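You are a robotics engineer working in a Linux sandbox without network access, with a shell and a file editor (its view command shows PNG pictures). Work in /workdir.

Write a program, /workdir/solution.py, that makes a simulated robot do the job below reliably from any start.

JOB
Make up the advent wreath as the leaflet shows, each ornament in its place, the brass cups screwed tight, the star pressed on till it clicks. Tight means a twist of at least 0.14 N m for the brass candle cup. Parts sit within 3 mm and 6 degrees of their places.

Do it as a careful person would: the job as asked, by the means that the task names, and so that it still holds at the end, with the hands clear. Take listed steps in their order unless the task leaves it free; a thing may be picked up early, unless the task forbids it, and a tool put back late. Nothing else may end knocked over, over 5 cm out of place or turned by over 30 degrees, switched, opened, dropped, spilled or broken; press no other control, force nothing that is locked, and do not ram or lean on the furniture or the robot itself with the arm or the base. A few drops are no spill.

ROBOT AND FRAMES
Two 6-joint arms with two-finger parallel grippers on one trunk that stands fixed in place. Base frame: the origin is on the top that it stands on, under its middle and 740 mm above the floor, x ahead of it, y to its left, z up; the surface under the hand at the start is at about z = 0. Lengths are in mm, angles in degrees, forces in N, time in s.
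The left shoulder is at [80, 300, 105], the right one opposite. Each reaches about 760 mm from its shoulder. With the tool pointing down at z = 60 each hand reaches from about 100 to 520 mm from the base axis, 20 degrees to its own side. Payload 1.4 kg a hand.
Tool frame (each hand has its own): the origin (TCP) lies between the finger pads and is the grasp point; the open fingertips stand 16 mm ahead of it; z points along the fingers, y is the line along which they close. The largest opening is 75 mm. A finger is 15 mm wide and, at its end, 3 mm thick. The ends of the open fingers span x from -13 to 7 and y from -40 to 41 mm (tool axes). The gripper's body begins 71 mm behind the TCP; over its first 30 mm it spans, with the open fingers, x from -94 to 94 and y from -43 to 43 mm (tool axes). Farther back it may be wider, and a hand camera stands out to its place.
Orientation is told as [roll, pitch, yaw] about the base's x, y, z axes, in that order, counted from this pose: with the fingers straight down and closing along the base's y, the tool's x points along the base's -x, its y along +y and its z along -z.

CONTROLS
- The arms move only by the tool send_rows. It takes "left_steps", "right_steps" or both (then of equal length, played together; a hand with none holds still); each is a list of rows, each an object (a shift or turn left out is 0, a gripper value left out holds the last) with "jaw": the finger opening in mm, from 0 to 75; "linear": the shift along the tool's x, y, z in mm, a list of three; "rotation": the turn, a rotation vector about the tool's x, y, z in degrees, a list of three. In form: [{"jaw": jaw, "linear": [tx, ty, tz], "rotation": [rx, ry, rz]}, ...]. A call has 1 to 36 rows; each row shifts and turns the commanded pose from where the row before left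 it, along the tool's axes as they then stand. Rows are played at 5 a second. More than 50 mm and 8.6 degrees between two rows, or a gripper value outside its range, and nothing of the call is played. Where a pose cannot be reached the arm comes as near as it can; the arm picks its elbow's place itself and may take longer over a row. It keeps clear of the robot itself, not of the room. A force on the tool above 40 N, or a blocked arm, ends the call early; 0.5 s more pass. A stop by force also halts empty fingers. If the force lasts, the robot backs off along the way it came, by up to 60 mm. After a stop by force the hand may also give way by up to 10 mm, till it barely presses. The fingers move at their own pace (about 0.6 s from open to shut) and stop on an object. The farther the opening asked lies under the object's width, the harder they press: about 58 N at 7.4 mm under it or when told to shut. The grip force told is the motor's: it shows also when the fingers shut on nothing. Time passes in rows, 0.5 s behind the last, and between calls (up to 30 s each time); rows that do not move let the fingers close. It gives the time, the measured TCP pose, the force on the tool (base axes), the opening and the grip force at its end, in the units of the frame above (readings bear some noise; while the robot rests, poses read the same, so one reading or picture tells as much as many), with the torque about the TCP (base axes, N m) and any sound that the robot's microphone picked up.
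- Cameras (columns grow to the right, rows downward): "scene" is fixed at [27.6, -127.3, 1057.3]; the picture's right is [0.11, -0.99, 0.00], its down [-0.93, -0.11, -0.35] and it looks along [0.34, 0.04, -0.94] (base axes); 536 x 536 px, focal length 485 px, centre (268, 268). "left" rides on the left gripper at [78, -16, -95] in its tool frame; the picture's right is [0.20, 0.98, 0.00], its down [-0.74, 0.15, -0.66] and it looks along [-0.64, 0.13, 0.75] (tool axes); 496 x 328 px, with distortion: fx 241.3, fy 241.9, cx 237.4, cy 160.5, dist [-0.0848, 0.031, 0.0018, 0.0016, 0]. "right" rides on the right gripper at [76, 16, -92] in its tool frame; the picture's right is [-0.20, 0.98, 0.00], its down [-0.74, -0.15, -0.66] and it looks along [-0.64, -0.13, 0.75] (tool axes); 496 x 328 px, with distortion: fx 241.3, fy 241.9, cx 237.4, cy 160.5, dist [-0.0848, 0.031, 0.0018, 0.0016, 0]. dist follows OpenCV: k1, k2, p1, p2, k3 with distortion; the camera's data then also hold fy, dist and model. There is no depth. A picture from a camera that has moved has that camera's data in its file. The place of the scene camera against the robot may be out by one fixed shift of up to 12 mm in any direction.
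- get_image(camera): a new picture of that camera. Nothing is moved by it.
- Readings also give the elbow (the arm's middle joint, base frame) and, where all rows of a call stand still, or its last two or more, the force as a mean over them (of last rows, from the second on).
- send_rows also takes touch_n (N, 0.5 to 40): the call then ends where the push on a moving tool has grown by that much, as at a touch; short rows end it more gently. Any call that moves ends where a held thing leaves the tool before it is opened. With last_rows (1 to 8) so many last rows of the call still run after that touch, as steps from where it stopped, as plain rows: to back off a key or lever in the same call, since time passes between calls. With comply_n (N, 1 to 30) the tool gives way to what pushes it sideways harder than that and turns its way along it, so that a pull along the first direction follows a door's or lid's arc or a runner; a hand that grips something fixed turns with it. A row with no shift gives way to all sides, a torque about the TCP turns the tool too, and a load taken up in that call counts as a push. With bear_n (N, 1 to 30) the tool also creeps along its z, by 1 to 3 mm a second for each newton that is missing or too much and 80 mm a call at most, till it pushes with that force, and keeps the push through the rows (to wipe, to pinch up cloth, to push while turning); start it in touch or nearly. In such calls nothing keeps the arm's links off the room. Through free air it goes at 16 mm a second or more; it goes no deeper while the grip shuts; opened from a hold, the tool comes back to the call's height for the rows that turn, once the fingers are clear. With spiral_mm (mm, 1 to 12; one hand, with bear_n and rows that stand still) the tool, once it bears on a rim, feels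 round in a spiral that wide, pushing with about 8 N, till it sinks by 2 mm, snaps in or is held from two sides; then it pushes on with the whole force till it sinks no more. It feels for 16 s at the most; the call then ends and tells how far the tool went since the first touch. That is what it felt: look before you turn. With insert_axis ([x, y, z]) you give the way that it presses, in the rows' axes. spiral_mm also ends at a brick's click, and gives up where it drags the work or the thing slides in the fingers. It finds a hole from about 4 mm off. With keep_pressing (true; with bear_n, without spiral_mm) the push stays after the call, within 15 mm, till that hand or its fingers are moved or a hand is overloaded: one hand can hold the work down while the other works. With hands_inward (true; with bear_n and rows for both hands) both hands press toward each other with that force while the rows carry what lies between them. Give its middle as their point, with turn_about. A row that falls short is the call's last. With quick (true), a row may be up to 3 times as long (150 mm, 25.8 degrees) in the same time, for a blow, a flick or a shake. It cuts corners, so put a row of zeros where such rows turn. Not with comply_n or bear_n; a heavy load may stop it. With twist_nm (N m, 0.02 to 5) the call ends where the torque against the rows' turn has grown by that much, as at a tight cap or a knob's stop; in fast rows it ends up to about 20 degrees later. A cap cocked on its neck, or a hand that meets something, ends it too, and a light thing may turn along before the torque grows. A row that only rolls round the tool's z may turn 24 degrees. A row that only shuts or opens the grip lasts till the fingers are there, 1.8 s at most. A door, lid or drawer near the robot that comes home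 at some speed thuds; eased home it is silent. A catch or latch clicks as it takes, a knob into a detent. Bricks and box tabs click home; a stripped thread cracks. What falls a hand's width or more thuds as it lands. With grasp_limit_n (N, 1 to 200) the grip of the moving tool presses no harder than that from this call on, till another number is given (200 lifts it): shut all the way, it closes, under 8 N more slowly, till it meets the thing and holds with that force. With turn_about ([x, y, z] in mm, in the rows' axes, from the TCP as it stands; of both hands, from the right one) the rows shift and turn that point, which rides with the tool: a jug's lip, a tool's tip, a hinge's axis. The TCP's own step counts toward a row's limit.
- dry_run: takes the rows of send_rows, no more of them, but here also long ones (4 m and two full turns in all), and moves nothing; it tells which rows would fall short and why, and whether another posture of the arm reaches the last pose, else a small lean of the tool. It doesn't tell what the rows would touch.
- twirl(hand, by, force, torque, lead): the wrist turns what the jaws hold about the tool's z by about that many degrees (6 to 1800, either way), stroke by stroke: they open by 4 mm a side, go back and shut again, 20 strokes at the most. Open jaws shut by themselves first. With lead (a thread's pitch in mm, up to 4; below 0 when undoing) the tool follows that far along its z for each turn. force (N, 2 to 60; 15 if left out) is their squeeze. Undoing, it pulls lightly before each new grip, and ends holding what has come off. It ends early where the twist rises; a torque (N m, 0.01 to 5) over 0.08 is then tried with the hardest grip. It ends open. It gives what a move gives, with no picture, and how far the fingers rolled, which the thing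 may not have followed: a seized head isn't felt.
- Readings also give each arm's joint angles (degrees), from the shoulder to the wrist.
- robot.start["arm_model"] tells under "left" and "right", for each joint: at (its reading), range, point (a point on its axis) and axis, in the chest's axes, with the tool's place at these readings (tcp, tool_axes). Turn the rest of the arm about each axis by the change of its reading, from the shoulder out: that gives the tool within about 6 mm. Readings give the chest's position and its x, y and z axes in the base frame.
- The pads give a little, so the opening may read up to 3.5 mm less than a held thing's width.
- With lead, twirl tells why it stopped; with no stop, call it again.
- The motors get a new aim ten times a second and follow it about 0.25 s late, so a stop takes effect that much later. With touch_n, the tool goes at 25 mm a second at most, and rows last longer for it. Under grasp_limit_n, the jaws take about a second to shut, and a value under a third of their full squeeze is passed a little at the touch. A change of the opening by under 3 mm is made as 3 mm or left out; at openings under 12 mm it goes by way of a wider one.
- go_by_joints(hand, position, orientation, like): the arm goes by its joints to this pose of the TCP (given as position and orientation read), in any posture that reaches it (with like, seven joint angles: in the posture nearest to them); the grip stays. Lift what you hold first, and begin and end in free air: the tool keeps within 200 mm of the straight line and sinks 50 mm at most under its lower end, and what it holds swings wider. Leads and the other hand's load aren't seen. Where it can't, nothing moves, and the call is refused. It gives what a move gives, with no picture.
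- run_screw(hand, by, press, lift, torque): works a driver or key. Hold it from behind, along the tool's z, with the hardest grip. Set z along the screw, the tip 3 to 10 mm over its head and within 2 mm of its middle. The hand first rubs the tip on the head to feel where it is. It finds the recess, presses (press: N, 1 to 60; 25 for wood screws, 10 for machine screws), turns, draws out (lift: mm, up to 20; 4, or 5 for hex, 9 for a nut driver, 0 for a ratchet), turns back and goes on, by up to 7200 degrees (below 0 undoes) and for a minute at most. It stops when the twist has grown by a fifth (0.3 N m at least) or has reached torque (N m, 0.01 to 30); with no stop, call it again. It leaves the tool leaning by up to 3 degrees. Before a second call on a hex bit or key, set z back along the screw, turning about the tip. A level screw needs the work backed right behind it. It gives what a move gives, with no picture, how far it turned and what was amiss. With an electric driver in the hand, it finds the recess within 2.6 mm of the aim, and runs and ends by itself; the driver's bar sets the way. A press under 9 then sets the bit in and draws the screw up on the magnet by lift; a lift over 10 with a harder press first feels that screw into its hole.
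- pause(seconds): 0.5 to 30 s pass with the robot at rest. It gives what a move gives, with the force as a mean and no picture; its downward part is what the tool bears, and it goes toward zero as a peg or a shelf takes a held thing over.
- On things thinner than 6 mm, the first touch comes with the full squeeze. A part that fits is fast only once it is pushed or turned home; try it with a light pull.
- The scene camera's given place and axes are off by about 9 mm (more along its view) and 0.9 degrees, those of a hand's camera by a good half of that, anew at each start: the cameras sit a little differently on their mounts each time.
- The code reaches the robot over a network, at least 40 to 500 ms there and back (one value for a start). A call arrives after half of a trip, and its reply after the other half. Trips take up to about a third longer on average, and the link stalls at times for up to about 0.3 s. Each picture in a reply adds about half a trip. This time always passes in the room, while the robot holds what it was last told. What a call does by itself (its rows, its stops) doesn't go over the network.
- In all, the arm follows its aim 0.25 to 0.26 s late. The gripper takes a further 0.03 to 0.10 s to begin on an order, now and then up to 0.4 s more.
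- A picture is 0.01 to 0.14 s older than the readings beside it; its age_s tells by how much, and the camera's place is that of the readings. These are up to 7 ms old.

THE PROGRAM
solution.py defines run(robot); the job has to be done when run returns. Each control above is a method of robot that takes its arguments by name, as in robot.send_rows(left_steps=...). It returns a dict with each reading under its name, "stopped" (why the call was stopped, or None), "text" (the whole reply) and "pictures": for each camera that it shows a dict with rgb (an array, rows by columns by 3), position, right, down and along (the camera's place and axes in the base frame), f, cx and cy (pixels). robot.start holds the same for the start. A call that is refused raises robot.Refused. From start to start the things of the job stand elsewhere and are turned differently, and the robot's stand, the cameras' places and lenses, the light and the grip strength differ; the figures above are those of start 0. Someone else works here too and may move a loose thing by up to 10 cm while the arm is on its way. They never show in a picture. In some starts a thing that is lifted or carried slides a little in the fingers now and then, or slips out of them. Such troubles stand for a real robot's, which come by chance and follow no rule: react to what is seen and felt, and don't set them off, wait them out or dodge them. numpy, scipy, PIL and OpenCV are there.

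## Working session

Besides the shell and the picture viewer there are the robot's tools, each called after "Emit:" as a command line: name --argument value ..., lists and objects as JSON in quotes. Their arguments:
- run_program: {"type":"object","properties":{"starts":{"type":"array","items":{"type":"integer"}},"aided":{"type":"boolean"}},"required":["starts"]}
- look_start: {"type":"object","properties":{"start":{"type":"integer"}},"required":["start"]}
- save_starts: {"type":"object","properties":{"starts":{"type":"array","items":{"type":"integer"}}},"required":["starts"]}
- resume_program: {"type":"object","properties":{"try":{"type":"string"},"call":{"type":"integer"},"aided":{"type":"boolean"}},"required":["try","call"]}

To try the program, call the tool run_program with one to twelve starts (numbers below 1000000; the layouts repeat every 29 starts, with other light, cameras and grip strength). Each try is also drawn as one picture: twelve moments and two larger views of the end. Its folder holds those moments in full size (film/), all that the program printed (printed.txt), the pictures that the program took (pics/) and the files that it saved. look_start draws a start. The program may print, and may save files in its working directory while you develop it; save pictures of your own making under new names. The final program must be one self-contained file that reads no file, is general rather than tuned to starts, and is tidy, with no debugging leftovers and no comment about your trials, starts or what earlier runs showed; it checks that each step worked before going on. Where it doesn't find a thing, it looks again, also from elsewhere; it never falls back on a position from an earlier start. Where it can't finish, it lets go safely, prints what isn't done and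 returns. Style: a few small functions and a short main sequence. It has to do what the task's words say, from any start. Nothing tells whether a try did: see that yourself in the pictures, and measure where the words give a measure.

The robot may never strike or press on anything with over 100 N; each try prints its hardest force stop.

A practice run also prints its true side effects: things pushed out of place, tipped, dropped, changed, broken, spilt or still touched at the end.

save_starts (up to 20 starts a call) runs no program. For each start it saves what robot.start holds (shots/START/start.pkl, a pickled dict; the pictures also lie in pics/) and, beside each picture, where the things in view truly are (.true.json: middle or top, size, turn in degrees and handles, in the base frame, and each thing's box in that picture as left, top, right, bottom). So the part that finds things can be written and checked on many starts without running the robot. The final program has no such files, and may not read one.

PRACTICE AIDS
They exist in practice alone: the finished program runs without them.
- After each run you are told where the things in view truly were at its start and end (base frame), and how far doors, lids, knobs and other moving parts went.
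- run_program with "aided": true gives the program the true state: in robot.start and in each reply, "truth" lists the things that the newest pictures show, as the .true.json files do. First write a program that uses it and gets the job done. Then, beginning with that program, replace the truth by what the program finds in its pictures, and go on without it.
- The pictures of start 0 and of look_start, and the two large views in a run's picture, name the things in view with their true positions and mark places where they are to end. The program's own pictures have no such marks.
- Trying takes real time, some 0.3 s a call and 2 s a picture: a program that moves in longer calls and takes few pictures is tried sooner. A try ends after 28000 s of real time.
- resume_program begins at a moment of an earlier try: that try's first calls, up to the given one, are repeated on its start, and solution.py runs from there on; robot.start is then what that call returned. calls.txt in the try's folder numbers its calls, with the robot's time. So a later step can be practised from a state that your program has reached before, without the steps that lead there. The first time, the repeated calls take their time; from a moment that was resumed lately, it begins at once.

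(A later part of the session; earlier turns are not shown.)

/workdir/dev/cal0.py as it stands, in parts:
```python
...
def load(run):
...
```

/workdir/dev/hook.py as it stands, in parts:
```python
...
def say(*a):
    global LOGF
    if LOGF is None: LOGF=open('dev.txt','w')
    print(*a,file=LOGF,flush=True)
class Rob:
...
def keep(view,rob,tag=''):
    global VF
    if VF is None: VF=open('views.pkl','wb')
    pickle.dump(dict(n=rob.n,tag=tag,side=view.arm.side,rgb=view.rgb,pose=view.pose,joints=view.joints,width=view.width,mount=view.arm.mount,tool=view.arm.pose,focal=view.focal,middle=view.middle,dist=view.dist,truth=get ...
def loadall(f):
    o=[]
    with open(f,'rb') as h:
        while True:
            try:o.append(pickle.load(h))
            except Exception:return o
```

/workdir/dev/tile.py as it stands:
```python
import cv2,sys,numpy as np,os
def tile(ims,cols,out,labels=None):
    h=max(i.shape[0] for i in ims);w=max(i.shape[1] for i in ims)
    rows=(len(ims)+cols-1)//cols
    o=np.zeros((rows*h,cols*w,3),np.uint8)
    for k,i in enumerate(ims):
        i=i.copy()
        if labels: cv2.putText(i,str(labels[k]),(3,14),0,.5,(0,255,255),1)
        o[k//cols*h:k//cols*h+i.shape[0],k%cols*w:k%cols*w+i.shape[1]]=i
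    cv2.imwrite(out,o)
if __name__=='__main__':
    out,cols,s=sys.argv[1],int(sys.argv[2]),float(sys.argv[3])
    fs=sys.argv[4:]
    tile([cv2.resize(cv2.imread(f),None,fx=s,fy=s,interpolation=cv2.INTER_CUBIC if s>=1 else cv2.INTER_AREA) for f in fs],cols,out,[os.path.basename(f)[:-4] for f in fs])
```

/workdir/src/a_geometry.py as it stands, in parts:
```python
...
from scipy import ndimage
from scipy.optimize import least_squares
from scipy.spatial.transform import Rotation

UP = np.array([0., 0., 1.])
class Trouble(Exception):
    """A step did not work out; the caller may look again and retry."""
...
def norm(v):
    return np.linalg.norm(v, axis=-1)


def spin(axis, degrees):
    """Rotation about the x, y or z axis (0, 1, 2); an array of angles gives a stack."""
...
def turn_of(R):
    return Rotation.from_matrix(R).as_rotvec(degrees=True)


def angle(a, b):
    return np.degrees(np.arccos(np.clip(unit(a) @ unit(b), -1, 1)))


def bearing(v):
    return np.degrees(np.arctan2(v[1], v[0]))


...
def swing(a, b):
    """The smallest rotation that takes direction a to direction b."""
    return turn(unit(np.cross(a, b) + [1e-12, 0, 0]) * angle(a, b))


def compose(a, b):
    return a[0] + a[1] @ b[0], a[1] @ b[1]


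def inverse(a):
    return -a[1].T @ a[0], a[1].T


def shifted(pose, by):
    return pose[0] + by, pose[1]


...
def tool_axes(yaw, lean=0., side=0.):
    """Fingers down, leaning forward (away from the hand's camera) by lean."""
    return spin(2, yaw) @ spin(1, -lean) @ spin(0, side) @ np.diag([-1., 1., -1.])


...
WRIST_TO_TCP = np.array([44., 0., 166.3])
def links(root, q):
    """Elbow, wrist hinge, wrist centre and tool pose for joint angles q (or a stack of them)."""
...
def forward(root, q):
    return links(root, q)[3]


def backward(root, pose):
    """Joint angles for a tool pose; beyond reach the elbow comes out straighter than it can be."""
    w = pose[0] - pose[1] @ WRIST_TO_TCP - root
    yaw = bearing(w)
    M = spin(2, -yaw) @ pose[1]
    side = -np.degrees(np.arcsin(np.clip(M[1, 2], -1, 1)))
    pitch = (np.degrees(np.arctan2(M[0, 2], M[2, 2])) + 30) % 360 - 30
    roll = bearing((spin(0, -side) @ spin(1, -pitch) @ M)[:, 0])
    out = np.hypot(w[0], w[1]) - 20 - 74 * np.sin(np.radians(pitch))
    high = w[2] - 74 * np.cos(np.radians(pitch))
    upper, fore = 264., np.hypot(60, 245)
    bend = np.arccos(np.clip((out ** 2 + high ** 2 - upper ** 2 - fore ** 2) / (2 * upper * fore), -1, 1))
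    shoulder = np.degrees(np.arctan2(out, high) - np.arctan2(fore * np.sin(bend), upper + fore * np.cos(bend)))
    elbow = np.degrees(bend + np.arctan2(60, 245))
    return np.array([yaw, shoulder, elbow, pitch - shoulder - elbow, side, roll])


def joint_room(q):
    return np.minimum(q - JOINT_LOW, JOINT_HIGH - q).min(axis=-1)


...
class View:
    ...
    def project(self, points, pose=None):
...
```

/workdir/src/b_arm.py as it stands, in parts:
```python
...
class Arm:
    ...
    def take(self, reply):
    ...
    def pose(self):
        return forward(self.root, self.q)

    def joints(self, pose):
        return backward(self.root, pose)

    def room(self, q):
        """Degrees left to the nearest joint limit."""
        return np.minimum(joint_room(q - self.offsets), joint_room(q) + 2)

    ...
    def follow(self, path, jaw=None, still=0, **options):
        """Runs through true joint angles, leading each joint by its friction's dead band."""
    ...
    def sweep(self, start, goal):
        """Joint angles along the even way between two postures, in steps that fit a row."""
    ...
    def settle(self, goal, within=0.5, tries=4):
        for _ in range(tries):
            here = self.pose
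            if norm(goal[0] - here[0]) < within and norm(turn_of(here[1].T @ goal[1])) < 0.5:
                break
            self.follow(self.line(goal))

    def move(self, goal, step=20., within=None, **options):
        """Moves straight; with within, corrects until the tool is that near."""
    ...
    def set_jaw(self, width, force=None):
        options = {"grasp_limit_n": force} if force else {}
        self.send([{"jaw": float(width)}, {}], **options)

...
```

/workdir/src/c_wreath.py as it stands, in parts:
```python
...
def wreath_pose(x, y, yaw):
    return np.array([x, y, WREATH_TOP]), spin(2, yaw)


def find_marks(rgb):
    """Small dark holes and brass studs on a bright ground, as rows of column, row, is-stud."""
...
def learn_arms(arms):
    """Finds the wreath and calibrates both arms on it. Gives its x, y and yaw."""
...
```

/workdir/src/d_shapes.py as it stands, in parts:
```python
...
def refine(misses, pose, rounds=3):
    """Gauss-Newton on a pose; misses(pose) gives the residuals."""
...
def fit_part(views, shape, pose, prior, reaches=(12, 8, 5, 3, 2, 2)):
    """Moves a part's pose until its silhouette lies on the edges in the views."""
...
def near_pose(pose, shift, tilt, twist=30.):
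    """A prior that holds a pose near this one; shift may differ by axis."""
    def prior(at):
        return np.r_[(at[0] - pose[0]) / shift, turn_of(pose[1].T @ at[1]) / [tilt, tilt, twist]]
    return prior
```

View /workdir/view/a.png

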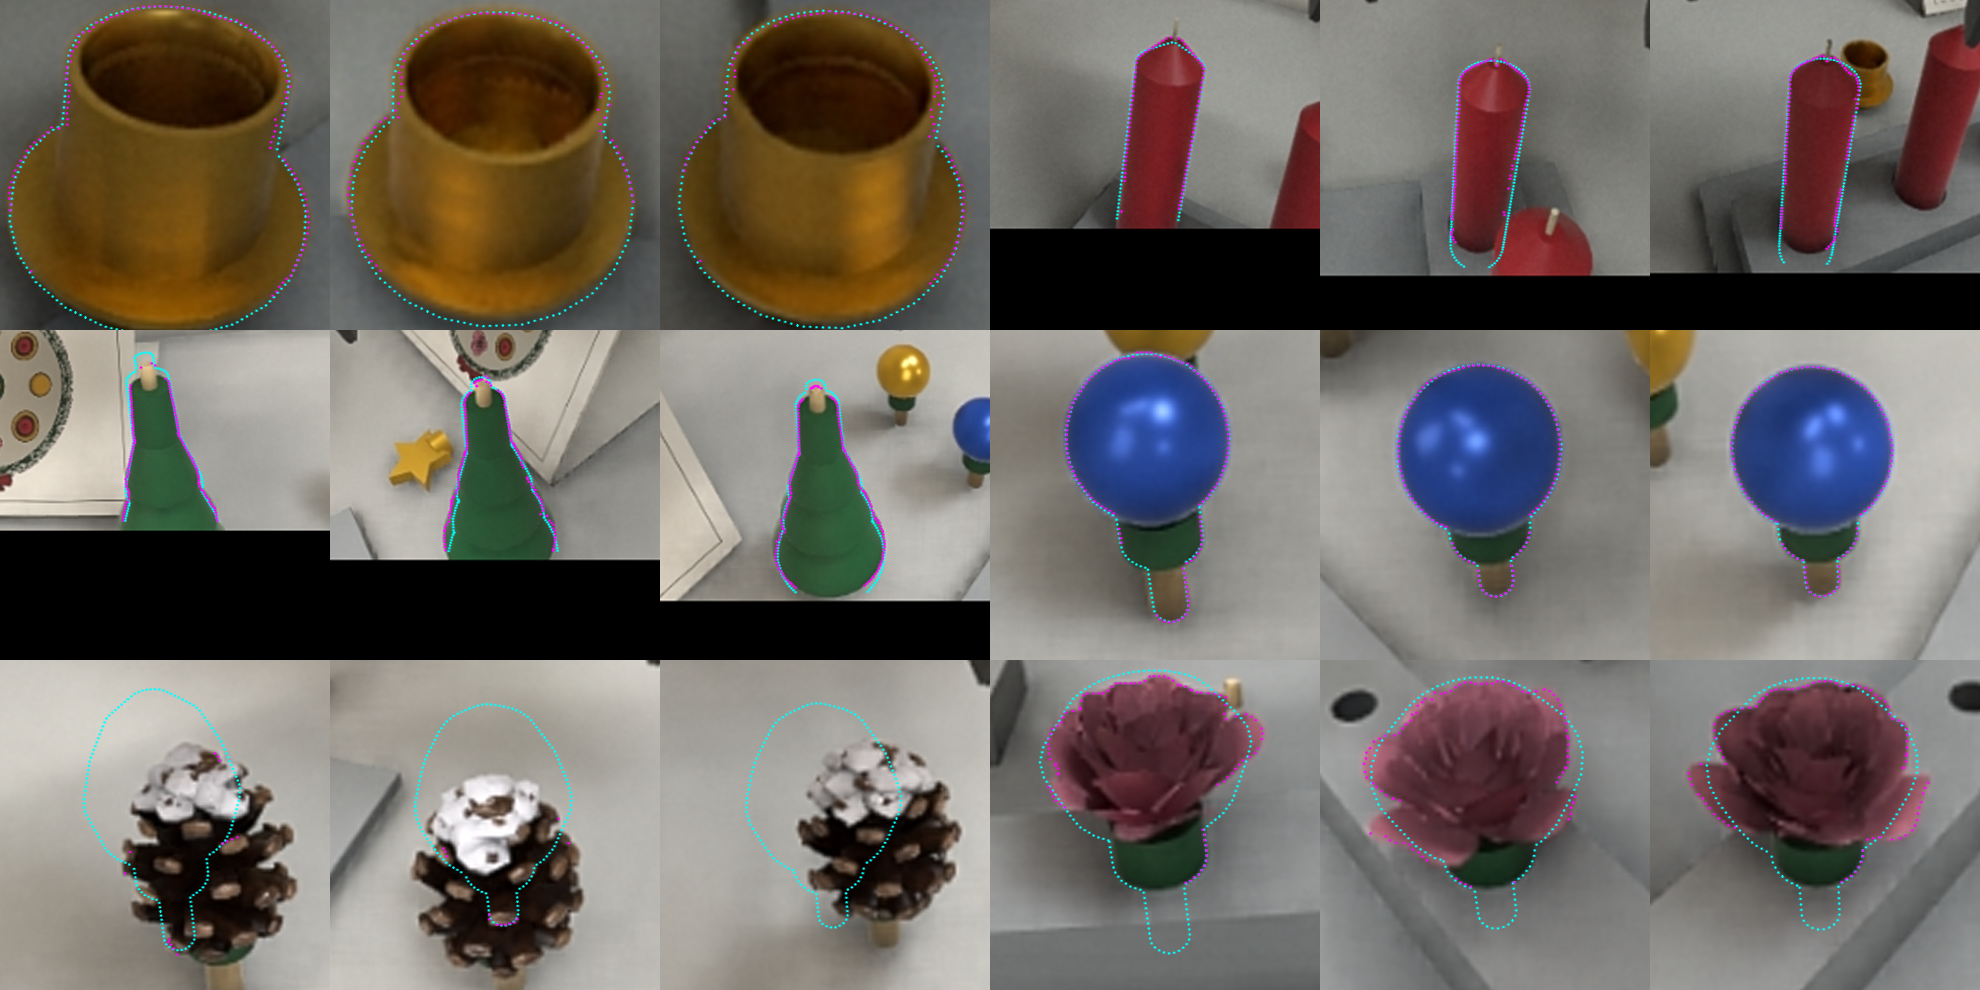

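```bash
cd /workdir; ls shots/21 shots/21/pics; python -c "
import json
for t in json.load(open('shots/21/pics/000_scene.true.json')): print(t)
" | cut -c1-400; ls start0/pics runs/006_start21
```

```text
shots/21:
pics
start.pkl

shots/21/pics:
000_left.json
000_left.png
000_left.true.json
000_right.json
000_right.png
000_right.true.json
000_scene.json
000_scene.png
000_scene.true.json
time_s
things
runs/006_start21:
cal.pkl
calls.pkl
calls.txt
dev.txt
film
film.png
pics
printed.txt
solution.py
views.pkl

start0/pics:
000_left.json
000_left.png
000_right.json
000_right.png
000_scene.json
000_scene.png
```

```bash
cd /workdir; python -c "
import json
for t in json.load(open('shots/21/pics/000_scene.true.json'))['things']: print(t)
" | cut -c1-330; cat runs/006_start21/dev.txt | head -20
```

```text
{'name': 'wreath base', 'centre': [295.0, 43.0, 21.0], 'size': [232.0, 245.0, 41.0], 'yaw': -90.0, 'tilt': 0, 'foot_top_z': [0.0, 41.0], 'box': [211, 226, 334, 336]}
{'name': 'red advent candle', 'centre': [355.0, 385.0, 58.0], 'size': [21.0, 21.0, 100.0], 'yaw': -90.0, 'tilt': 0, 'foot_top_z': [8.0, 108.0], 'box': [97, 361, 121, 389]}
{'name': 'red advent candle', 'centre': [355.0, 335.0, 58.0], 'size': [21.0, 21.0, 100.0], 'yaw': -90.0, 'tilt': 0, 'foot_top_z': [8.0, 108.0], 'box': [122, 340, 144, 369]}
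{'name': 'red advent candle', 'centre': [355.0, 285.0, 58.0], 'size': [21.0, 21.0, 100.0], 'yaw': -90.0, 'tilt': 0, 'foot_top_z': [8.0, 108.0]}
{'name': 'red advent candle', 'centre': [355.0, 235.0, 58.0], 'size': [21.0, 21.0, 100.0], 'yaw': -90.0, 'tilt': 0, 'foot_top_z': [8.0, 108.0], 'box': [169, 302, 182, 318]}
{'name': 'pink rose pick', 'centre': [268.0, -260.0, 33.0], 'size': [37.0, 38.0, 49.0], 'yaw': -92.0, 'tilt': 0, 'foot_top_z': [8.0, 57.0], 'box': [374, 186, 392, 202]}
{'name': 'gold bauble pick', 'centre': [473.0, -294.0, 28.0], 'size': [30.0, 30.0, 56.0], 'yaw': 161.0, 'tilt': 0, 'foot_top_z': [0.0, 56.0], 'box': [314, 130, 327, 150]}
{'name': 'pine cone pick', 'centre': [335.0, -402.0, 31.0], 'size': [35.0, 35.0, 62.0], 'yaw': 93.0, 'tilt': 0, 'foot_top_z': [0.0, 62.0], 'box': [389, 134, 406, 156]}
{'name': 'blue bauble pick', 'centre': [419.0, -282.0, 28.0], 'size': [30.0, 30.0, 56.0], 'yaw': -17.0, 'tilt': 0, 'foot_top_z': [0.0, 56.0], 'box': [329, 145, 342, 165]}
{'name': 'tall wooden fir', 'centre': [445.0, -196.0, 57.0], 'size': [46.0, 46.0, 114.0], 'yaw': -70.0, 'tilt': 0, 'foot_top_z': [0.0, 114.0], 'box': [290, 142, 311, 181]}
{'name': 'brass candle cup', 'centre': [264.0, 418.0, 23.0], 'size': [38.0, 38.0, 30.0], 'yaw': -171.0, 'tilt': 0, 'foot_top_z': [8.0, 38.0], 'box': [122, 423, 146, 447]}
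{'name': 'brass candle cup', 'centre': [179.0, 294.0, 15.0], 'size': [38.0, 38.0, 30.0], 'yaw': 17.0, 'tilt': 0, 'foot_top_z': [0.0, 30.0], 'box': [213, 410, 226, 429]}
{'name': 'brass candle cup', 'centre': [191.0, 412.0, 15.0], 'size': [38.0, 38.0, 30.0], 'yaw': -9.0, 'tilt': 0, 'foot_top_z': [0.0, 30.0], 'box': [155, 453, 179, 478]}
{'name': 'brass candle cup', 'centre': [434.0, 321.0, 15.0], 'size': [38.0, 38.0, 30.0], 'yaw': -19.0, 'tilt': 0, 'foot_top_z': [0.0, 30.0], 'box': [107, 321, 128, 342]}
{'name': 'tree star', 'centre': [441.0, -125.0, 6.0], 'size': [34.0, 14.0, 36.0], 'yaw': -88.0, 'tilt': 97, 'foot_top_z': [-3.0, 15.0], 'box': [271, 188, 287, 203]}
{'name': 'candle board', 'centre': [315.0, 310.0, 13.0], 'size': [220.0, 170.0, 26.0], 'yaw': -90.0, 'tilt': 0, 'foot_top_z': [0.0, 26.0], 'box': [86, 303, 207, 452]}
wreath [304.46  40.    -0.17] {'name': 'wreath base', 'centre': [295.0, 43.0, 21.0], 'size': [232.0, 245.0, 41.0], 'yaw': -90.0, 'tilt': 0, 'foot_top_z': [0.0, 41.0]} 0.7237364344160221 34 46.11683130264282
[-0.16  0.56 -0.35  0.78 -0.15 -1.61] [ 75.58 -12.52 -93.8 ] [0.01 0.19 0.18]
[-1.88  0.38  0.55  2.18 -1.44 -0.72] [  81.93   11.98 -102.68] [-0.41  0.09  0.02]
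cup 0 35 first [-0.14  0.53  1.03] then [-0.11 -0.14 -0.27] 3
cup 50 20 first [1.34 0.85 2.84] then [-0.18 -0.75 -0.54] 4
cup -50 20 first [0.89 0.55 3.22] then [0.12 0.84 0.51] 4
cup 0 0 first [0.4  0.89 0.88] then [ 0.65 -0.08  0.28] 4
cup -80 30 first [0.95 1.36 0.17] then [0.03 0.01 0.88] 4
candle 0 35 first [-0.64  0.23  0.13] then [-0.03 -0.86 -0.77] 4
candle 50 20 first [0.27 0.18 0.77] then [0.34 0.25 0.76] 4
candle -50 20 first [ 0.79 -0.52 -0.76] then [0.24 0.17 0.36] 2
candle -80 30 first [1.58 0.65 0.6 ] then [-0.06 -0.1   0.11] 2
candle 80 30 first [ 0.71  0.47 -0.7 ] then [-0.44 -0.04 -0.6 ] 4
fir 0 35 first [ 0.25 -0.15  0.51] then [-0.14  0.45  0.  ] 4
fir 50 20 first [ 0.66 -0.35 -4.41] then [0.07 0.33 2.02] 4
fir -50 20 first [ 0.5   0.4  -6.15] then [ 0.89 -0.14  0.98] 4
blue 0 35 first [ 0.17 -0.59  1.89] then [ 0.12  0.22 -1.25] 4
blue 50 20 first [-0.03 -0.35  1.61] then [ 0.84 -0.85  0.85] 4
blue -50 20 first [ 1.35 -0.44 -0.53] then [-0.52 -0.45  0.93] 4
blue 80 30 first [-1.97  0.24 -2.07] then [-0.24 -0.2  -0.23] 2
```

View /workdir/runs/006_start21/film.png

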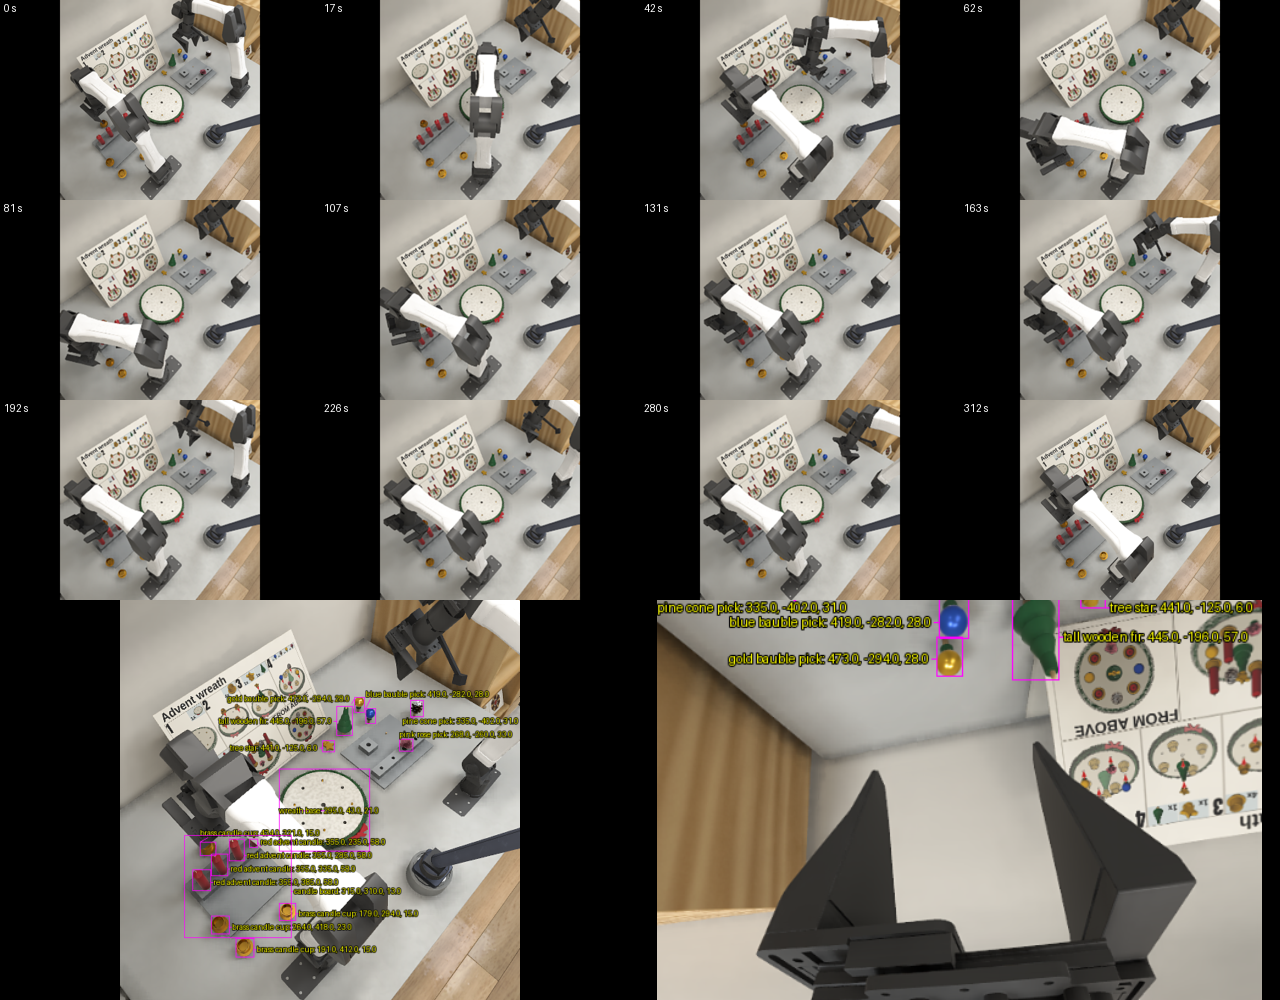

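```bash
cd /workdir; python - <<'E'
import re
s=open('src/a_geometry.py').read()
old=s[s.index('def backward'):s.index('def joint_room')]
new='''def backward(root, pose):
    """Joint angles for a tool pose (or a stack); beyond reach the elbow comes out straighter than it can be."""
    w = pose[0] - pose[1] @ WRIST_TO_TCP - root
    yaw = bearing(w)
    M = spin(2, -yaw) @ pose[1]
    side = -np.degrees(np.arcsin(np.clip(M[..., 1, 2], -1, 1)))
    pitch = (np.degrees(np.arctan2(M[..., 0, 2], M[..., 2, 2])) + 30) % 360 - 30
    roll = bearing((spin(0, -side) @ spin(1, -pitch) @ M)[..., 0])
    out = norm(w[..., :2]) - 20 - 74 * np.sin(np.radians(pitch))
    high = w[..., 2] - 74 * np.cos(np.radians(pitch))
    upper, fore = 264., np.hypot(60, 245)
    bend = np.arccos(np.clip((out ** 2 + high ** 2 - upper ** 2 - fore ** 2) / (2 * upper * fore), -1, 1))
    shoulder = np.degrees(np.arctan2(out, high) - np.arctan2(fore * np.sin(bend), upper + fore * np.cos(bend)))
    elbow = np.degrees(bend + np.arctan2(60, 245))
    return np.stack([yaw, shoulder, elbow, pitch - shoulder - elbow, side, roll], -1)


'''
s=s.replace(old,new).replace('np.arctan2(v[1], v[0])','np.arctan2(v[..., 1], v[..., 0])')
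s=s.replace('from scipy.optimize import least_squares\n','from scipy.optimize import least_squares\nfrom scipy.sparse.csgraph import dijkstra\n')
open('src/a_geometry.py','w').write(s)
E
cat > src/e_plan.py <<'E'
from d_shapes import *
# ---------------------------------------------------------------- keeping clear

LEVEL = np.eye(3)
TRAVEL_GAP = 25.


def solid(pose, half, radius):
    """A box with its upright edges rounded off; with no length and width it is a cylinder."""
    return np.r_[pose[0], pose[1].ravel(), half, radius]


def rod(a, b, radius):
    return solid(((a + b) / 2, swing(UP, b - a)), (0, 0, norm(b - a) / 2 + 0.7 * radius), radius)


def clearance(balls, solids):
    """The least gap between each set of balls (x, y, z, radius) and the solids."""
    axes = solids[:, 3:12].reshape(-1, 3, 3).astype(np.float32)
    middles = np.einsum("mi,mij->jm", solids[:, :3], axes).astype(np.float32)
    half, radius = solids[:, 12:15].T.astype(np.float32), solids[:, 15].astype(np.float32)
    balls = balls.astype(np.float32)
    x, y, z = (abs(balls[..., :3] @ axes[:, :, k].T - middles[k]) - half[k] for k in range(3))
    across = np.sqrt(np.maximum(x, 0) ** 2 + np.maximum(y, 0) ** 2) - radius
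    gap = np.sqrt(np.maximum(across, 0) ** 2 + np.maximum(z, 0) ** 2) + np.minimum(np.maximum(across, z), 0)
    return (gap.min(-1) - balls[..., 3]).min(-1)


def finger_balls(jaw):
    balls = []
    for z in (14.5, 7, -1, -10, -20, -32, -45, -59):
        front = np.interp(z, [-70, -41, -1, 16], [-75, -47, -16, -3])
        r = np.interp(z, [-49, -13, 16], [12, 3.5, 1.5])
        for x in np.linspace(front + r, 6.5 - r, int((6.5 - front) / (8 + r)) + 2):
            balls += [(x, side * (jaw / 2 + r), z, r) for side in (-1, 1)]
    return np.array(balls)


def body_balls(sign):
    """The gripper's body, the wrist and the camera on its bracket."""
    balls = [(x, y, -86, 16) for x in np.linspace(-79, -7, 5) for y in np.linspace(-32, 32, 4)]
    balls += [(x, y, z, 4) for x in (-90, 4) for y in (-42, 42) for z in (-75, -97)]
    balls += [(-44, 0, z, 36) for z in (-118, -142, -166)]
    balls += [(x, y * sign, z, r) for x, y, z, r in ((86, -17, -104, 25), (58, -12, -116, 17), (34, -8, -120, 17),
                                                     (10, -4, -122, 17))]
    return np.array(balls)


def carried(balls, poses):
    """Balls of the tool's frame at each of these tool poses."""
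    points = balls[:, :3] @ np.swapaxes(poses[1], -1, -2) + poses[0][..., None, :]
    return np.concatenate([points, np.broadcast_to(balls[:, 3:], points.shape[:-1] + (1,))], -1)


def strung(a, b, count, radius):
    points = np.linspace(a, b, count, axis=-2)
    return np.concatenate([points, np.full(points.shape[:-1] + (1,), radius)], -1)


def arm_solids(arm):
    elbow, hinge, wrist, tool = links(arm.root, arm.q)
    hand = [solid(compose(tool, (np.array(at), LEVEL)), half, 15) for at, half in
            (((-43, 0, -45), (45, 55, 70)), ((60, 0, -110), (45, 25, 35)))]
    return hand + [rod(arm.root * [1, 1, 0], arm.root, 60), rod(arm.root, elbow, 55), rod(elbow, hinge, 60),
                   rod(hinge, wrist, 55), rod(wrist, tool[0] - 100 * tool[1][:, 2], 55)]


def arm_gap(arm, postures, solids, jaw, floor=0., load=None):
    """How far the arm, with a load of balls in its hand, stays from the solids, the floor and itself."""
    elbow, hinge, wrist, tools = links(arm.root, postures)
    fingers = carried(finger_balls(jaw), tools)
    body = carried(body_balls(arm.sign) if load is None else np.vstack([body_balls(arm.sign), load]), tools)
    limbs = np.concatenate([strung(elbow, hinge, 7, 50), strung(hinge, wrist, 2, 42)], -2)
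    hand = np.concatenate([fingers, body], -2)
    upper = strung(np.broadcast_to(arm.root, elbow.shape), elbow, 7, 38)
    own = norm(hand[..., None, :3] - upper[..., None, :, :3]).min(-1) - hand[..., 3] - 38
    foot = np.array([rod(arm.root * [1, 1, 0], arm.root - 10 * UP, 48)])
    return np.min([clearance(np.concatenate([hand, limbs, upper[..., 3:, :]], -2), solids), clearance(hand, foot),
                   own.min(-1), (fingers[..., 2] - fingers[..., 3]).min(-1) - floor + 10,
                   (body[..., 2] - body[..., 3]).min(-1) - floor], axis=0)


def waypoints(arm, ends, count):
    """Postures to pass through: above the two ends, folded up, and scattered in between."""
    chance = np.random.default_rng(count)
    folded = [np.r_[q[0], HOME[1:4], q[4:] * share] for q in ends for share in (0, 1)]
    raised = [q + np.array([0, -1, more, -more / 2, 0, 0]) * by for q in ends for by in (5, 10, 20, 35)
              for more in (-0.7, 0, 0.7)]
    anchors = np.array(list(ends) + folded)
    mixed = chance.dirichlet(np.full(len(anchors), 0.3), count) @ anchors
    return np.vstack([folded, raised, mixed + chance.normal(0, [10, 10, 12, 15, 15, 20], (count, 6))])


def route(arm, goal, gap):
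    """A clear way of postures from here to the goal; gap(postures) tells how clear they are."""
    ends = np.array([arm.q, goal])
    end_places, end_gaps = forward(arm.root, ends)[0], gap(ends)

    def clear(postures):
        away = norm(forward(arm.root, postures)[0][:, None] - end_places)
        return gap(postures) > np.minimum((end_gaps - 2 + 0.2 * away).min(1), TRAVEL_GAP)

    for count in (20, 150):
        nodes = waypoints(arm, ends, count)
        nodes = np.vstack([ends, nodes[clear(nodes) & (arm.room(nodes) > 3)]])
        cost = norm((nodes[:, None] - nodes) * [1, 1, 1, 0.5, 0.5, 0.3]) + 8
        legs = {}
        for _ in range(2 * count):
            towards, chain = dijkstra(cost, indices=1, return_predecessors=True)[1], [0]
            while chain[-1] not in (1, -9999):
                chain.append(towards[chain[-1]])
            if chain[-1] != 1:
                break
            for a, b in zip(chain, chain[1:]):
                if (a, b) not in legs:
                    legs[a, b] = arm.sweep(nodes[a], nodes[b])
                    if not clear(np.linspace(nodes[a], nodes[b], 2 * len(legs[a, b]) + 1)[1:-1]).all():
                        cost[a, b] = cost[b, a] = np.inf
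                        break
            else:
                return np.vstack([np.vstack([legs[leg], legs[leg][-1:]]) for leg in zip(chain, chain[1:])])
    raise Trouble(f"no clear way for the {arm.side} arm")
E
cat > dev/offline.py <<'E'
"""scenes from truth, for offline tests"""
import sys;sys.path.insert(0,'/workdir/dev')
from hook import *
import json,glob
def things(n):
    out={}
    for f in sorted(glob.glob(f'/workdir/shots/{n}/pics/*.true.json')):
        for t in json.load(open(f))['things']: out[t['name'],tuple(t['centre'])]=t
    return list(out.values())
if __name__=='__main__':
    for n in range(29):
        T=things(n);w=[t for t in T if 'wreath' in t['name']][0]
        print(n,w['centre'][:2],w['yaw'],[(t['name'][:4],[round(a-b) for a,b in zip(t['centre'][:2],w['centre'])],t['yaw']) for t in T if 'board' in t['name']],len(T))
E
python dev/offline.py
```

```text
0 [364.0, -28.0] -90.0 [('cand', [1, 288], -90.0)] 16
1 [358.0, 44.0] -90.0 [('trim', [7, -294], -90.0)] 16
2 [290.0, -49.0] -99.0 [('trim', [25, -301], -90.0)] 16
3 [360.0, -49.0] -96.0 [('trim', [2, -298], -91.0)] 16
4 [272.0, 4.0] -87.0 [('cand', [43, 256], -90.0), ('trim', [41, -304], -90.0)] 16
5 [315.0, -66.0] -90.0 [('trim', [50, -284], -90.0)] 16
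6 [281.0, -87.0] -87.0 [('trim', [25, -319], -86.0)] 16
7 [356.0, 55.0] -88.0 [('cand', [9, 255], -90.0)] 16
8 [340.0, -77.0] -88.0 [('trim', [25, -273], -90.0), ('cand', [34, 296], -91.0)] 16
9 [358.0, 33.0] -86.0 [('trim', [7, -283], -90.0), ('cand', [7, 277], -90.0)] 16
10 [355.0, 3.0] -94.0 [('trim', [10, -303], -90.0)] 16
11 [335.0, 50.0] -86.0 [('cand', [30, 260], -90.0)] 16
12 [335.0, -72.0] -90.0 [('trim', [30, -278], -90.0)] 16
13 [349.0, 53.0] -87.0 [('cand', [16, 257], -90.0)] 16
14 [327.0, 108.0] -90.0 [('trim', [29, -329], -90.0), ('cand', [41, 257], -88.0)] 16
15 [362.0, 22.0] -89.0 [('trim', [3, -272], -90.0)] 16
16 [330.0, 30.0] -88.0 [('trim', [35, -280], -90.0)] 16
17 [337.0, -106.0] -92.0 [('cand', [28, 266], -90.0)] 16
18 [312.0, -112.0] -99.0 [('trim', [3, -288], -90.0)] 16
19 [294.0, 100.0] -91.0 [('trim', [21, -300], -90.0)] 16
20 [296.0, -7.0] -97.0 [('cand', [19, 267], -90.0)] 16
21 [295.0, 43.0] -90.0 [('cand', [20, 267], -90.0)] 16
22 [294.0, 85.0] -86.0 [('cand', [21, 275], -90.0)] 16
23 [268.0, -102.0] -84.0 [('trim', [47, -298], -90.0)] 16
24 [354.0, 39.0] -94.0 [('cand', [11, 271], -90.0)] 16
25 [314.0, 93.0] -93.0 [('cand', [1, 267], -90.0), ('trim', [1, -293], -90.0)] 16
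26 [363.0, 52.0] -89.0 [('cand', [2, 258], -90.0)] 16
27 [261.0, 87.0] -88.0 [('cand', [4, 273], -90.0), ('trim', [4, -287], -90.0)] 15
28 [291.0, 12.0] -90.0 [('cand', [56, 248], -93.0)] 16
```

```bash
cd /workdir; cat > dev/exp.py <<'E'
"""helpers for physics experiments (aided)"""
import sys;sys.path.insert(0,'/workdir/dev')
from hook import *
from e_plan import *
NAMES={'cup':'brass candle cup','candle':'red advent candle','fir':'tall wooden fir','blue':'blue bauble pick','gold':'gold bauble pick','cone':'pine cone pick','rose':'pink rose pick','star':'tree star'}
PAD=np.array([-1.,0,6])
GRIPS={'cup':(24,50),'candle':(72,40),'fir':(92,34),'blue':(42,46),'gold':(42,46),'cone':(42,52),'rose':(38,54),'star':(22,50)}
class Part:
    def __init__(s,kind,pose): s.kind,s.pose=kind,pose
    def solids(s):
        out=[]
        for _,p,_ in SHAPES[s.kind]:
            hx,hy,_=abs(p).max(0);r=min(hx,hy);z0,z1=p[:,2].min(),p[:,2].max()
            out.append(solid(compose(s.pose,(UP*(z0+z1)/2,LEVEL)),(hx-r,hy-r,(z1-z0)/2),r))
        return out
    def balls(s,held):
        out=[]
        for _,p,_ in SHAPES[s.kind]:
            r=abs(p[:,:2]).max();z0,z1=p[:,2].min(),p[:,2].max()
            zs=np.linspace(z0+min(r*.7,(z1-z0)/2),z1-min(r*.7,(z1-z0)/2),int((z1-z0)/(r+3))+1)
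            out+=[(0,0,z,r) for z in zs]
        return carried(np.array(out),held)
class W: pass
def save(w,rob):
    st={k:v for k,v in w.__dict__.items() if k not in('arms','rob')}
    st['arms']=[{k:v for k,v in a.__dict__.items() if k not in('robot','reply')} for a in w.arms]
    pickle.dump(st,open(f'state{rob.n}.pkl','wb'));say('saved',rob.n)
def begin(robot,state=None,n=0):
    rob=Rob(robot);w=W();w.rob=rob;rob.n=n
    if state:
        st=pickle.load(open(state,'rb'));w.arms=[]
        for d in st.pop('arms'):
            a=Arm.__new__(Arm);a.__dict__.update(d);a.robot=rob;w.arms.append(a)
        w.__dict__.update(st);return w
    w.arms=[Arm(rob,'left'),Arm(rob,'right')]
    T={}
    def note():
        for t in rob.all: T[t['name'],tuple(np.round(np.array(t['centre'])/10))]=t
    note();x=learn_arms(w.arms);note();w.wreath=wreath_pose(*x);w.parts=[]
    W0=rob.truth['wreath base'];c0=np.array(W0['centre'])+spin(2,W0['yaw']+90)@[6.5,0,0];sh=np.r_[x[:2]-c0[:2],0];w.shift=sh
    say('wreath',x,sh)
    for t in T.values():
        for k,nm in NAMES.items():
            if t['name']==nm: w.parts.append(Part(k,(np.r_[t['centre'][:2],max(t['foot_top_z'][0],0)]+sh,LEVEL)));w.parts[-1].t=t
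    save(w,rob);return w
def room_solids(w):
    c=w.wreath[0]*[1,1,0];B=lambda at,half,R=LEVEL:solid((c+at,R),half,5)
    return [solid((c+UP*17,LEVEL),(0,0,18),118),B([0,555+500,0],(2000,495,2000)),B([0,-600-500,0],(2000,495,2000)),B([380+500,0,0],(495,2000,2000)),
        B([185+41+30,0,126],(25,265,140),spin(1,18)),solid((np.zeros(3),LEVEL),(0,0,60),60),solid((np.zeros(3),LEVEL),(0,0,1200),35)]
def solids(w,arm,but=None):
    return np.array(room_solids(w)+[s for p in w.parts if p is not but and p.pose is not None for s in p.solids()]+arm_solids(w.arms[arm is w.arms[0]]))
def travel(w,arm,goal,jaw=None,but=None):
    S=solids(w,arm,but);load=arm.held[0].balls(arm.held[1]) if arm.held else None
    path=route(arm,arm.joints(goal) if isinstance(goal,tuple) else goal,lambda q:arm_gap(arm,q,S,jaw or arm.width,0,load))
    assert arm.follow(path,jaw=jaw)
def grip_pose(kind,heading,lean):
    R=tool_axes(heading,lean);return GRIPS[kind][0]*UP-R@PAD,R
def best_grip(w,arm,part,pose,lean,rise=40,roll=0,heads=np.arange(0,360,10.)):
    g=grip_pose(part.kind,heads,lean);T=(g[0]@pose[1].T+pose[0],pose[1]@g[1])
    q=arm.joints(T);room=np.minimum(arm.room(q),arm.room(arm.joints(shifted(T,rise*UP))))
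    gap=arm_gap(arm,q,solids(w,arm,part),GRIPS[part.kind][1])
    sc=np.minimum(np.minimum(gap,22),room*2)-abs(q[:,5]-roll)*.03;i=sc.argmax()
    say('grip',part.kind,arm.side,'head',heads[i],'lean',lean,'gap %.1f room %.1f'%(gap[i],room[i]),q[i])
    return heads[i],sc[i]
def track(w,view,reach=12):
    m=find_marks(view.rgb);P=lambda at:view.project(MARKS@at[1].T+at[0])
    d=norm(P(w.wreath)[:,None]-m[:,:2])+100*(IS_STUD[:,None]!=m[:,2]) if len(m) else np.full((9,1),99.)
    ids=np.flatnonzero(d.min(1)<reach)
    if len(ids)<2: say('track lost');return w.wreath
    px=m[d.argmin(1)[ids],:2];level=(np.r_[w.wreath[0][:2],WREATH_TOP],spin(2,bearing(w.wreath[1][:,0])));pr=near_pose(level,np.array([10,10,2]),1,10)
    w.wreath=refine(lambda at:np.r_[(P(at)[ids]-px).ravel()/.3,pr(at)],level)
    say('track',ids,w.wreath[0],turn_of(w.wreath[1]),'res',abs(P(w.wreath)[ids]-px).max().round(2));return w.wreath
def tr(w,kind,near=None):
    ts=[t for t in w.rob.all if t['name']==NAMES.get(kind,kind)]
    if not ts: return None
    t=min(ts,key=lambda t:norm(np.array(t['centre'])[:2]-(near[:2] if near is not None else 0)))
    return {k:v for k,v in t.items() if k not in('name','box','size')}
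def look(w,arm,tag):
    v=arm.look();keep(v,w.rob,tag);return v
def pick(w,arm,part,lean,force=25,heading=None):
    k=part.kind;h=best_grip(w,arm,part,part.pose,lean)[0] if heading is None else heading
    g=grip_pose(k,h,lean);travel(w,arm,shifted(compose(part.pose,g),45*UP),GRIPS[k][1]);vs=[look(w,arm,k)];p0=part.pose
    pr=near_pose(p0,np.array([10,10,4]),1)
    part.pose=fit_part(vs,SHAPES[k],p0,pr,(25,18,12,8,5,3,2,2));say('fit1',part.pose[0]-p0[0],turn_of(part.pose[1]))
    arm.move(shifted(compose((part.pose[0],LEVEL),g),22*UP));vs.append(look(w,arm,k))
    part.pose=fit_part(vs,SHAPES[k],part.pose,pr,(5,3,2,2));say('fit2',part.pose[0]-p0[0],turn_of(part.pose[1]))
    arm.move(compose((part.pose[0],LEVEL),g),step=8,within=1);look(w,arm,k+' at');arm.set_jaw(0,force)
    held=compose(inverse(arm.pose),part.pose);say('width',arm.width)
    arm.move(shifted(arm.pose,35*UP),step=8);v=look(w,arm,k+' held');part.pose=None;arm.held=part,held;inhand(w,arm,v)
def inhand(w,arm,v):
    part,held=arm.held;p0=compose(arm.pose,held)
    f=fit_part([v],SHAPES[part.kind],p0,near_pose(p0,2,3),(8,5,3,2,2));h=compose(inverse(arm.pose),f)
    say('inhand',h[0],h[1][:,2],'moved',h[0]-held[0],'tilt',round(angle(f[1][:,2],UP),1),'foot',f[0],tr(w,part.kind,f[0]));arm.held=part,h
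def over(w,arm,seat,heading,z):
    part,held=arm.held;foot=compose(w.wreath,(SEATS[seat]+z*UP,LEVEL))[0]
    R=tool_axes(heading,0)@swing(held[1][:,2],-UP);R=swing(R@held[1][:,2],w.wreath[1][:,2])@R
    return foot-R@held[0],R
E
cat > solution.py <<'E'
import sys;sys.path.insert(0,'/workdir/dev')
from exp import *
def run(robot):
    w=begin(robot);L,R=w.arms;rob=w.rob
    cups=[p for p in w.parts if p.kind=='cup']
    c=max(cups,key=lambda p:best_grip(w,L,p,p.pose,0)[1])
    rob.verbose=True
    pick(w,L,c,0)
    seat=3;h,_=best_grip(w,L,c,compose(w.wreath,(SEATS[seat],LEVEL)),0)
    travel(w,L,over(w,L,seat,h,40));v=look(w,L,'over');track(w,v);inhand(w,L,v)
    L.move(over(w,L,seat,h,14),within=.5);v=look(w,L,'over');track(w,v);inhand(w,L,v)
    L.settle(over(w,L,seat,h,12));w.h=h;save(w,rob)
    L.move(over(w,L,seat,h,-3),step=1.5,touch_n=4);v=look(w,L,'on');track(w,v);inhand(w,L,v);save(w,rob)
    say(L.reply['text'])
    r=rob.twirl(hand='left',by=360,force=15,torque=0.2,lead=1.5);L.take(r);say(r['text']);v=look(w,L,'on');track(w,v);say(tr(w,'cup',L.pose[0]),tr(w,'wreath base'))
    save(w,rob)
E
cd src && python -c "import e_plan"
```

```text
(no output)
```

Emit:
run_program --starts '[21]' --aided true

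```text
start 21: the program ran to its end; ended at 144 s after 61 calls; force stops 0; side effects: wreath base is still touched; picture: runs/007_start21/film.png
truly, at the start (base frame, mm): wreath base middle [295.0, 43.0, 21.0], turned -90.0 degrees; red advent candle middle [355.0, 385.0, 58.0], turned -90.0 degrees; red advent candle middle [355.0, 335.0, 58.0], turned -90.0 degrees; red advent candle middle [355.0, 285.0, 58.0], turned -90.0 degrees; red advent candle middle [355.0, 235.0, 58.0], turned -90.0 degrees; pink rose pick middle [268.0, -260.0, 33.0], turned -92.0 degrees; gold bauble pick middle [473.0, -294.0, 28.0], turned 161.0 degrees; pine cone pick middle [335.0, -402.0, 31.0], turned 93.0 degrees; blue bauble pick middle [419.0, -282.0, 28.0], turned -17.0 degrees; tall wooden fir middle [445.0, -196.0, 57.0], turned -70.0 degrees; brass candle cup middle [264.0, 418.0, 23.0], turned -171.0 degrees; brass candle cup middle [179.0, 294.0, 15.0], turned 17.0 degrees; brass candle cup middle [191.0, 412.0, 15.0], turned -9.0 degrees; brass candle cup middle [434.0, 321.0, 15.0], turned -19.0 degrees; tree star middle [441.0, -125.0, 6.0], turned -88.0 degrees; candle board middle [315.0, 310.0, 13.0], turned -90.0 degrees
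truly, at the end (base frame, mm): wreath base middle [295.0, 43.0, 21.0], turned -90.0 degrees; red advent candle middle [355.0, 385.0, 58.0], turned -90.0 degrees; red advent candle middle [355.0, 335.0, 58.0], turned -90.0 degrees; red advent candle middle [355.0, 285.0, 58.0], turned -90.0 degrees; red advent candle middle [355.0, 235.0, 58.0], turned -90.0 degrees; pink rose pick middle [268.0, -260.0, 33.0], turned -92.0 degrees; gold bauble pick middle [473.0, -294.0, 28.0], turned 161.0 degrees; pine cone pick middle [335.0, -402.0, 31.0], turned 93.0 degrees; blue bauble pick middle [419.0, -282.0, 28.0], turned -17.0 degrees; tall wooden fir middle [445.0, -196.0, 57.0], turned -70.0 degrees; brass candle cup middle [272.0, 113.0, 49.0], turned -86.0 degrees; brass candle cup middle [179.0, 294.0, 15.0], turned 17.0 degrees; brass candle cup middle [191.0, 412.0, 15.0], turned -9.0 degrees; brass candle cup middle [434.0, 321.0, 15.0], turned -19.0 degrees; tree star middle [441.0, -125.0, 6.0], turned -88.0 degrees; candle board middle [315.0, 310.0, 13.0], turned -90.0 degrees
```

```bash
cd /workdir; cat runs/007_start21/dev.txt | tail -n +22 | cut -c1-900 | grep -v "get_image"; cat > dev/pics.py <<'E'
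from crops import *
D=loadall(sys.argv[1]+'/views.pkl');sel=eval(sys.argv[2]) if len(sys.argv)>2 else range(len(D));cols=int(sys.argv[3]) if len(sys.argv)>3 else 3;s=float(sys.argv[4]) if len(sys.argv)>4 else 1
tile([cv2.resize(D[i]['rgb'][::-1,::-1,::-1],None,fx=s,fy=s,interpolation=cv2.INTER_CUBIC if s>=1 else cv2.INTER_AREA) for i in sel],cols,'/workdir/view/a.png',[f"{i} {D[i]['tag']} #{D[i]['n']}" for i in sel])
E
cd dev; python pics.py ../runs/007_start21 "range(8)" 4
```

```text
track [1 2 4 5 7] [302.69  39.2   34.82] [-0.12  0.25 -0.36] res 0.13
inhand [-1.08  0.17 29.04] [-0.04  0.01 -1.  ] moved [ 0.27 -0.02  0.04] tilt 1.1 foot [252.65  93.16  73.37] {'centre': [252.0, 97.0, 89.0], 'yaw': 97.0, 'tilt': 1, 'foot_top_z': [73.0, 104.0]}
   # 49 send_rows {} [252.2, 91.2, 79.8] f [1.1, -1.0, 0.6] t [0.07, 0.01, 0.07] w 25.5 26.2 {}
   # 50 send_rows {} [250.5, 92.4, 76.5] f [3.3, -2.4, 0.4] t [0.05, 0.01, -0.01] w 25.5 26.0 {}
   # 51 send_rows {} [251.2, 94.0, 77.1] f [0.7, -0.6, -3.2] t [0.01, -0.01, -0.05] w 25.5 25.9 {}
   # 52 send_rows {} [252.3, 93.9, 78.3] f [-1.5, -0.2, -2.9] t [-0.03, -0.01, -0.02] w 25.5 25.9 {}
track [1 2 4 5 7 8] [302.82  39.41  35.1 ] [-0.1   0.07 -0.34] res 0.17
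inhand [-1.31  0.17 29.17] [-0.03  0.01 -1.  ] moved [-0.23  0.    0.13] tilt 0.6 foot [250.88  91.95  48.45] {'centre': [250.0, 96.0, 64.0], 'yaw': 97.0, 'tilt': 1, 'foot_top_z': [48.0, 79.0]}
   # 54 send_rows {} [252.1, 92.1, 78.1] f [-1.8, 3.9, -2.3] t [-0.05, 0.02, -0.07] w 25.5 26.6 {}
   # 55 send_rows {} [251.4, 91.9, 77.8] f [2.1, -1.3, 1.2] t [0.0, -0.01, -0.05] w 25.5 26.1 {}
   # 56 send_rows {} [251.8, 93.3, 77.5] f [0.4, -0.8, -0.1] t [-0.02, 0.0, 0.04] w 25.5 25.7 {}
   # 57 send_rows {} [250.6, 94.7, 75.9] f [-0.4, -0.3, 1.2] t [0.02, -0.06, 0.07] w 25.5 25.9 {}
saved 57
   # 58 send_rows {'touch_n': 4} [250.3, 95.6, 70.3] f [-0.5, -0.5, -0.9] t [0.02, 0.03, -0.01] w 25.5 26.0 {'stopped': "stopped in row 6 (left hand): the force on the tool changed by as much as was asked; the commanded pose now lies on the row's line, as far along as the tool got", 'stopped in row 6 (left hand)': "the force on the tool changed by as much as was asked; the commanded pose now lies on the row's line, as far along as the tool got"}
track [2 4 5 7 8] [302.41  39.1   34.53] [-0.17  0.31 -0.42] res 0.15
inhand [-1.16  0.14 29.09] [-0.04  0.02 -1.  ] moved [ 0.15 -0.04 -0.08] tilt 0.9 foot [249.    94.42  40.53] {'centre': [249.0, 98.0, 56.0], 'yaw': 97.0, 'tilt': 1, 'foot_top_z': [41.0, 71.0]}
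saved 59
clock: 75.7
left_position: [250.3, 95.6, 70.3]
left_orientation: [0.5, -2.5, -51.3]
left_ft_force: [-0.5, -0.5, -0.9]
left_ft_torque: [0.02, 0.03, -0.01]
left_grip_width: 25.5
left_gripper_force: 26.0
left_joint angles: [47.8, 10.0, 0.0, 105.8, 61.6, 90.3, -3.5]
left_elbow: [104.0, 251.1, 365.0]
right_position: [335.6, -305.4, 250.6]
right_orientation: [-1.2, -31.3, 0.1]
right_ft_force: [-0.6, 0.1, -0.6]
right_ft_torque: [0.0, 0.01, -0.04]
right_grip_width: 75.0
right_gripper_force: 0.0
right_joint angles: [-0.5, -12.1, 0.0, 88.6, 72.3, 90.9, -0.5]
right_elbow: [24.2, -300.0, 362.9]
left joints allow a turn about the tool's z of: [120.0, -130.0]
chest position: [0.2, -0.0, 105.1]
chest axes: [[1.0, 0.0, 0.0], [0.0, 1.0, 0.0], [0.0, 0.0, 1.0]]
stopped in row 6 (left hand): the force on the tool changed by as much as was asked; the commanded pose now lies on the row's line, as far along as the tool got
   # 60 twirl {'hand': 'left', 'by': 360, 'force': 15, 'torque': 0.2, 'lead': 1.5} [250.4, 89.3, 58.8] f [-0.4, 0.3, -0.1] t [-0.05, -0.03, -0.04] w 0.0 41.5 {'stopped': 'the grip shut on nothing', 'fingers rolled': 115.0, 'strokes': 3}
clock: 144.3
left_position: [250.4, 89.3, 58.8]
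left_orientation: [1.5, 1.4, -172.1]
left_ft_force: [-0.4, 0.3, -0.1]
left_mean force: [-0.5, 0.33, 0.14]
left_ft_torque: [-0.05, -0.03, -0.04]
left_grip_width: 0.0
left_gripper_force: 41.5
left_joint angles: [56.3, -1.9, 0.0, 122.0, 57.9, 90.6, -115.9]
left_elbow: [66.0, 291.0, 369.1]
right_position: [335.6, -305.6, 250.7]
right_orientation: [-1.2, -31.3, 0.0]
right_ft_force: [0.5, -0.2, 0.4]
right_mean force: [0.08, 0.2, 0.02]
right_ft_torque: [0.01, 0.0, -0.01]
right_grip_width: 75.0
right_gripper_force: 0.1
right_joint angles: [-0.5, -12.1, 0.0, 88.5, 72.3, 90.9, -0.5]
right_elbow: [24.2, -300.0, 362.9]
chest position: [0.2, -0.0, 105.1]
chest axes: [[1.0, 0.0, 0.0], [0.0, 1.0, 0.0], [0.0, 0.0, 1.0]]
fingers rolled: 115.0
strokes: 3
stopped: the grip shut on nothing
track [2 4 5 6 8] [303.24  39.14  34.87] [-0.1   0.33 -0.09] res 0.21
{'centre': [272.0, 113.0, 49.0], 'yaw': -86.0, 'tilt': 0, 'foot_top_z': [34.0, 64.0]} {'centre': [295.0, 43.0, 21.0], 'yaw': -90.0, 'tilt': 0, 'foot_top_z': [0.0, 41.0]}
saved 61
```

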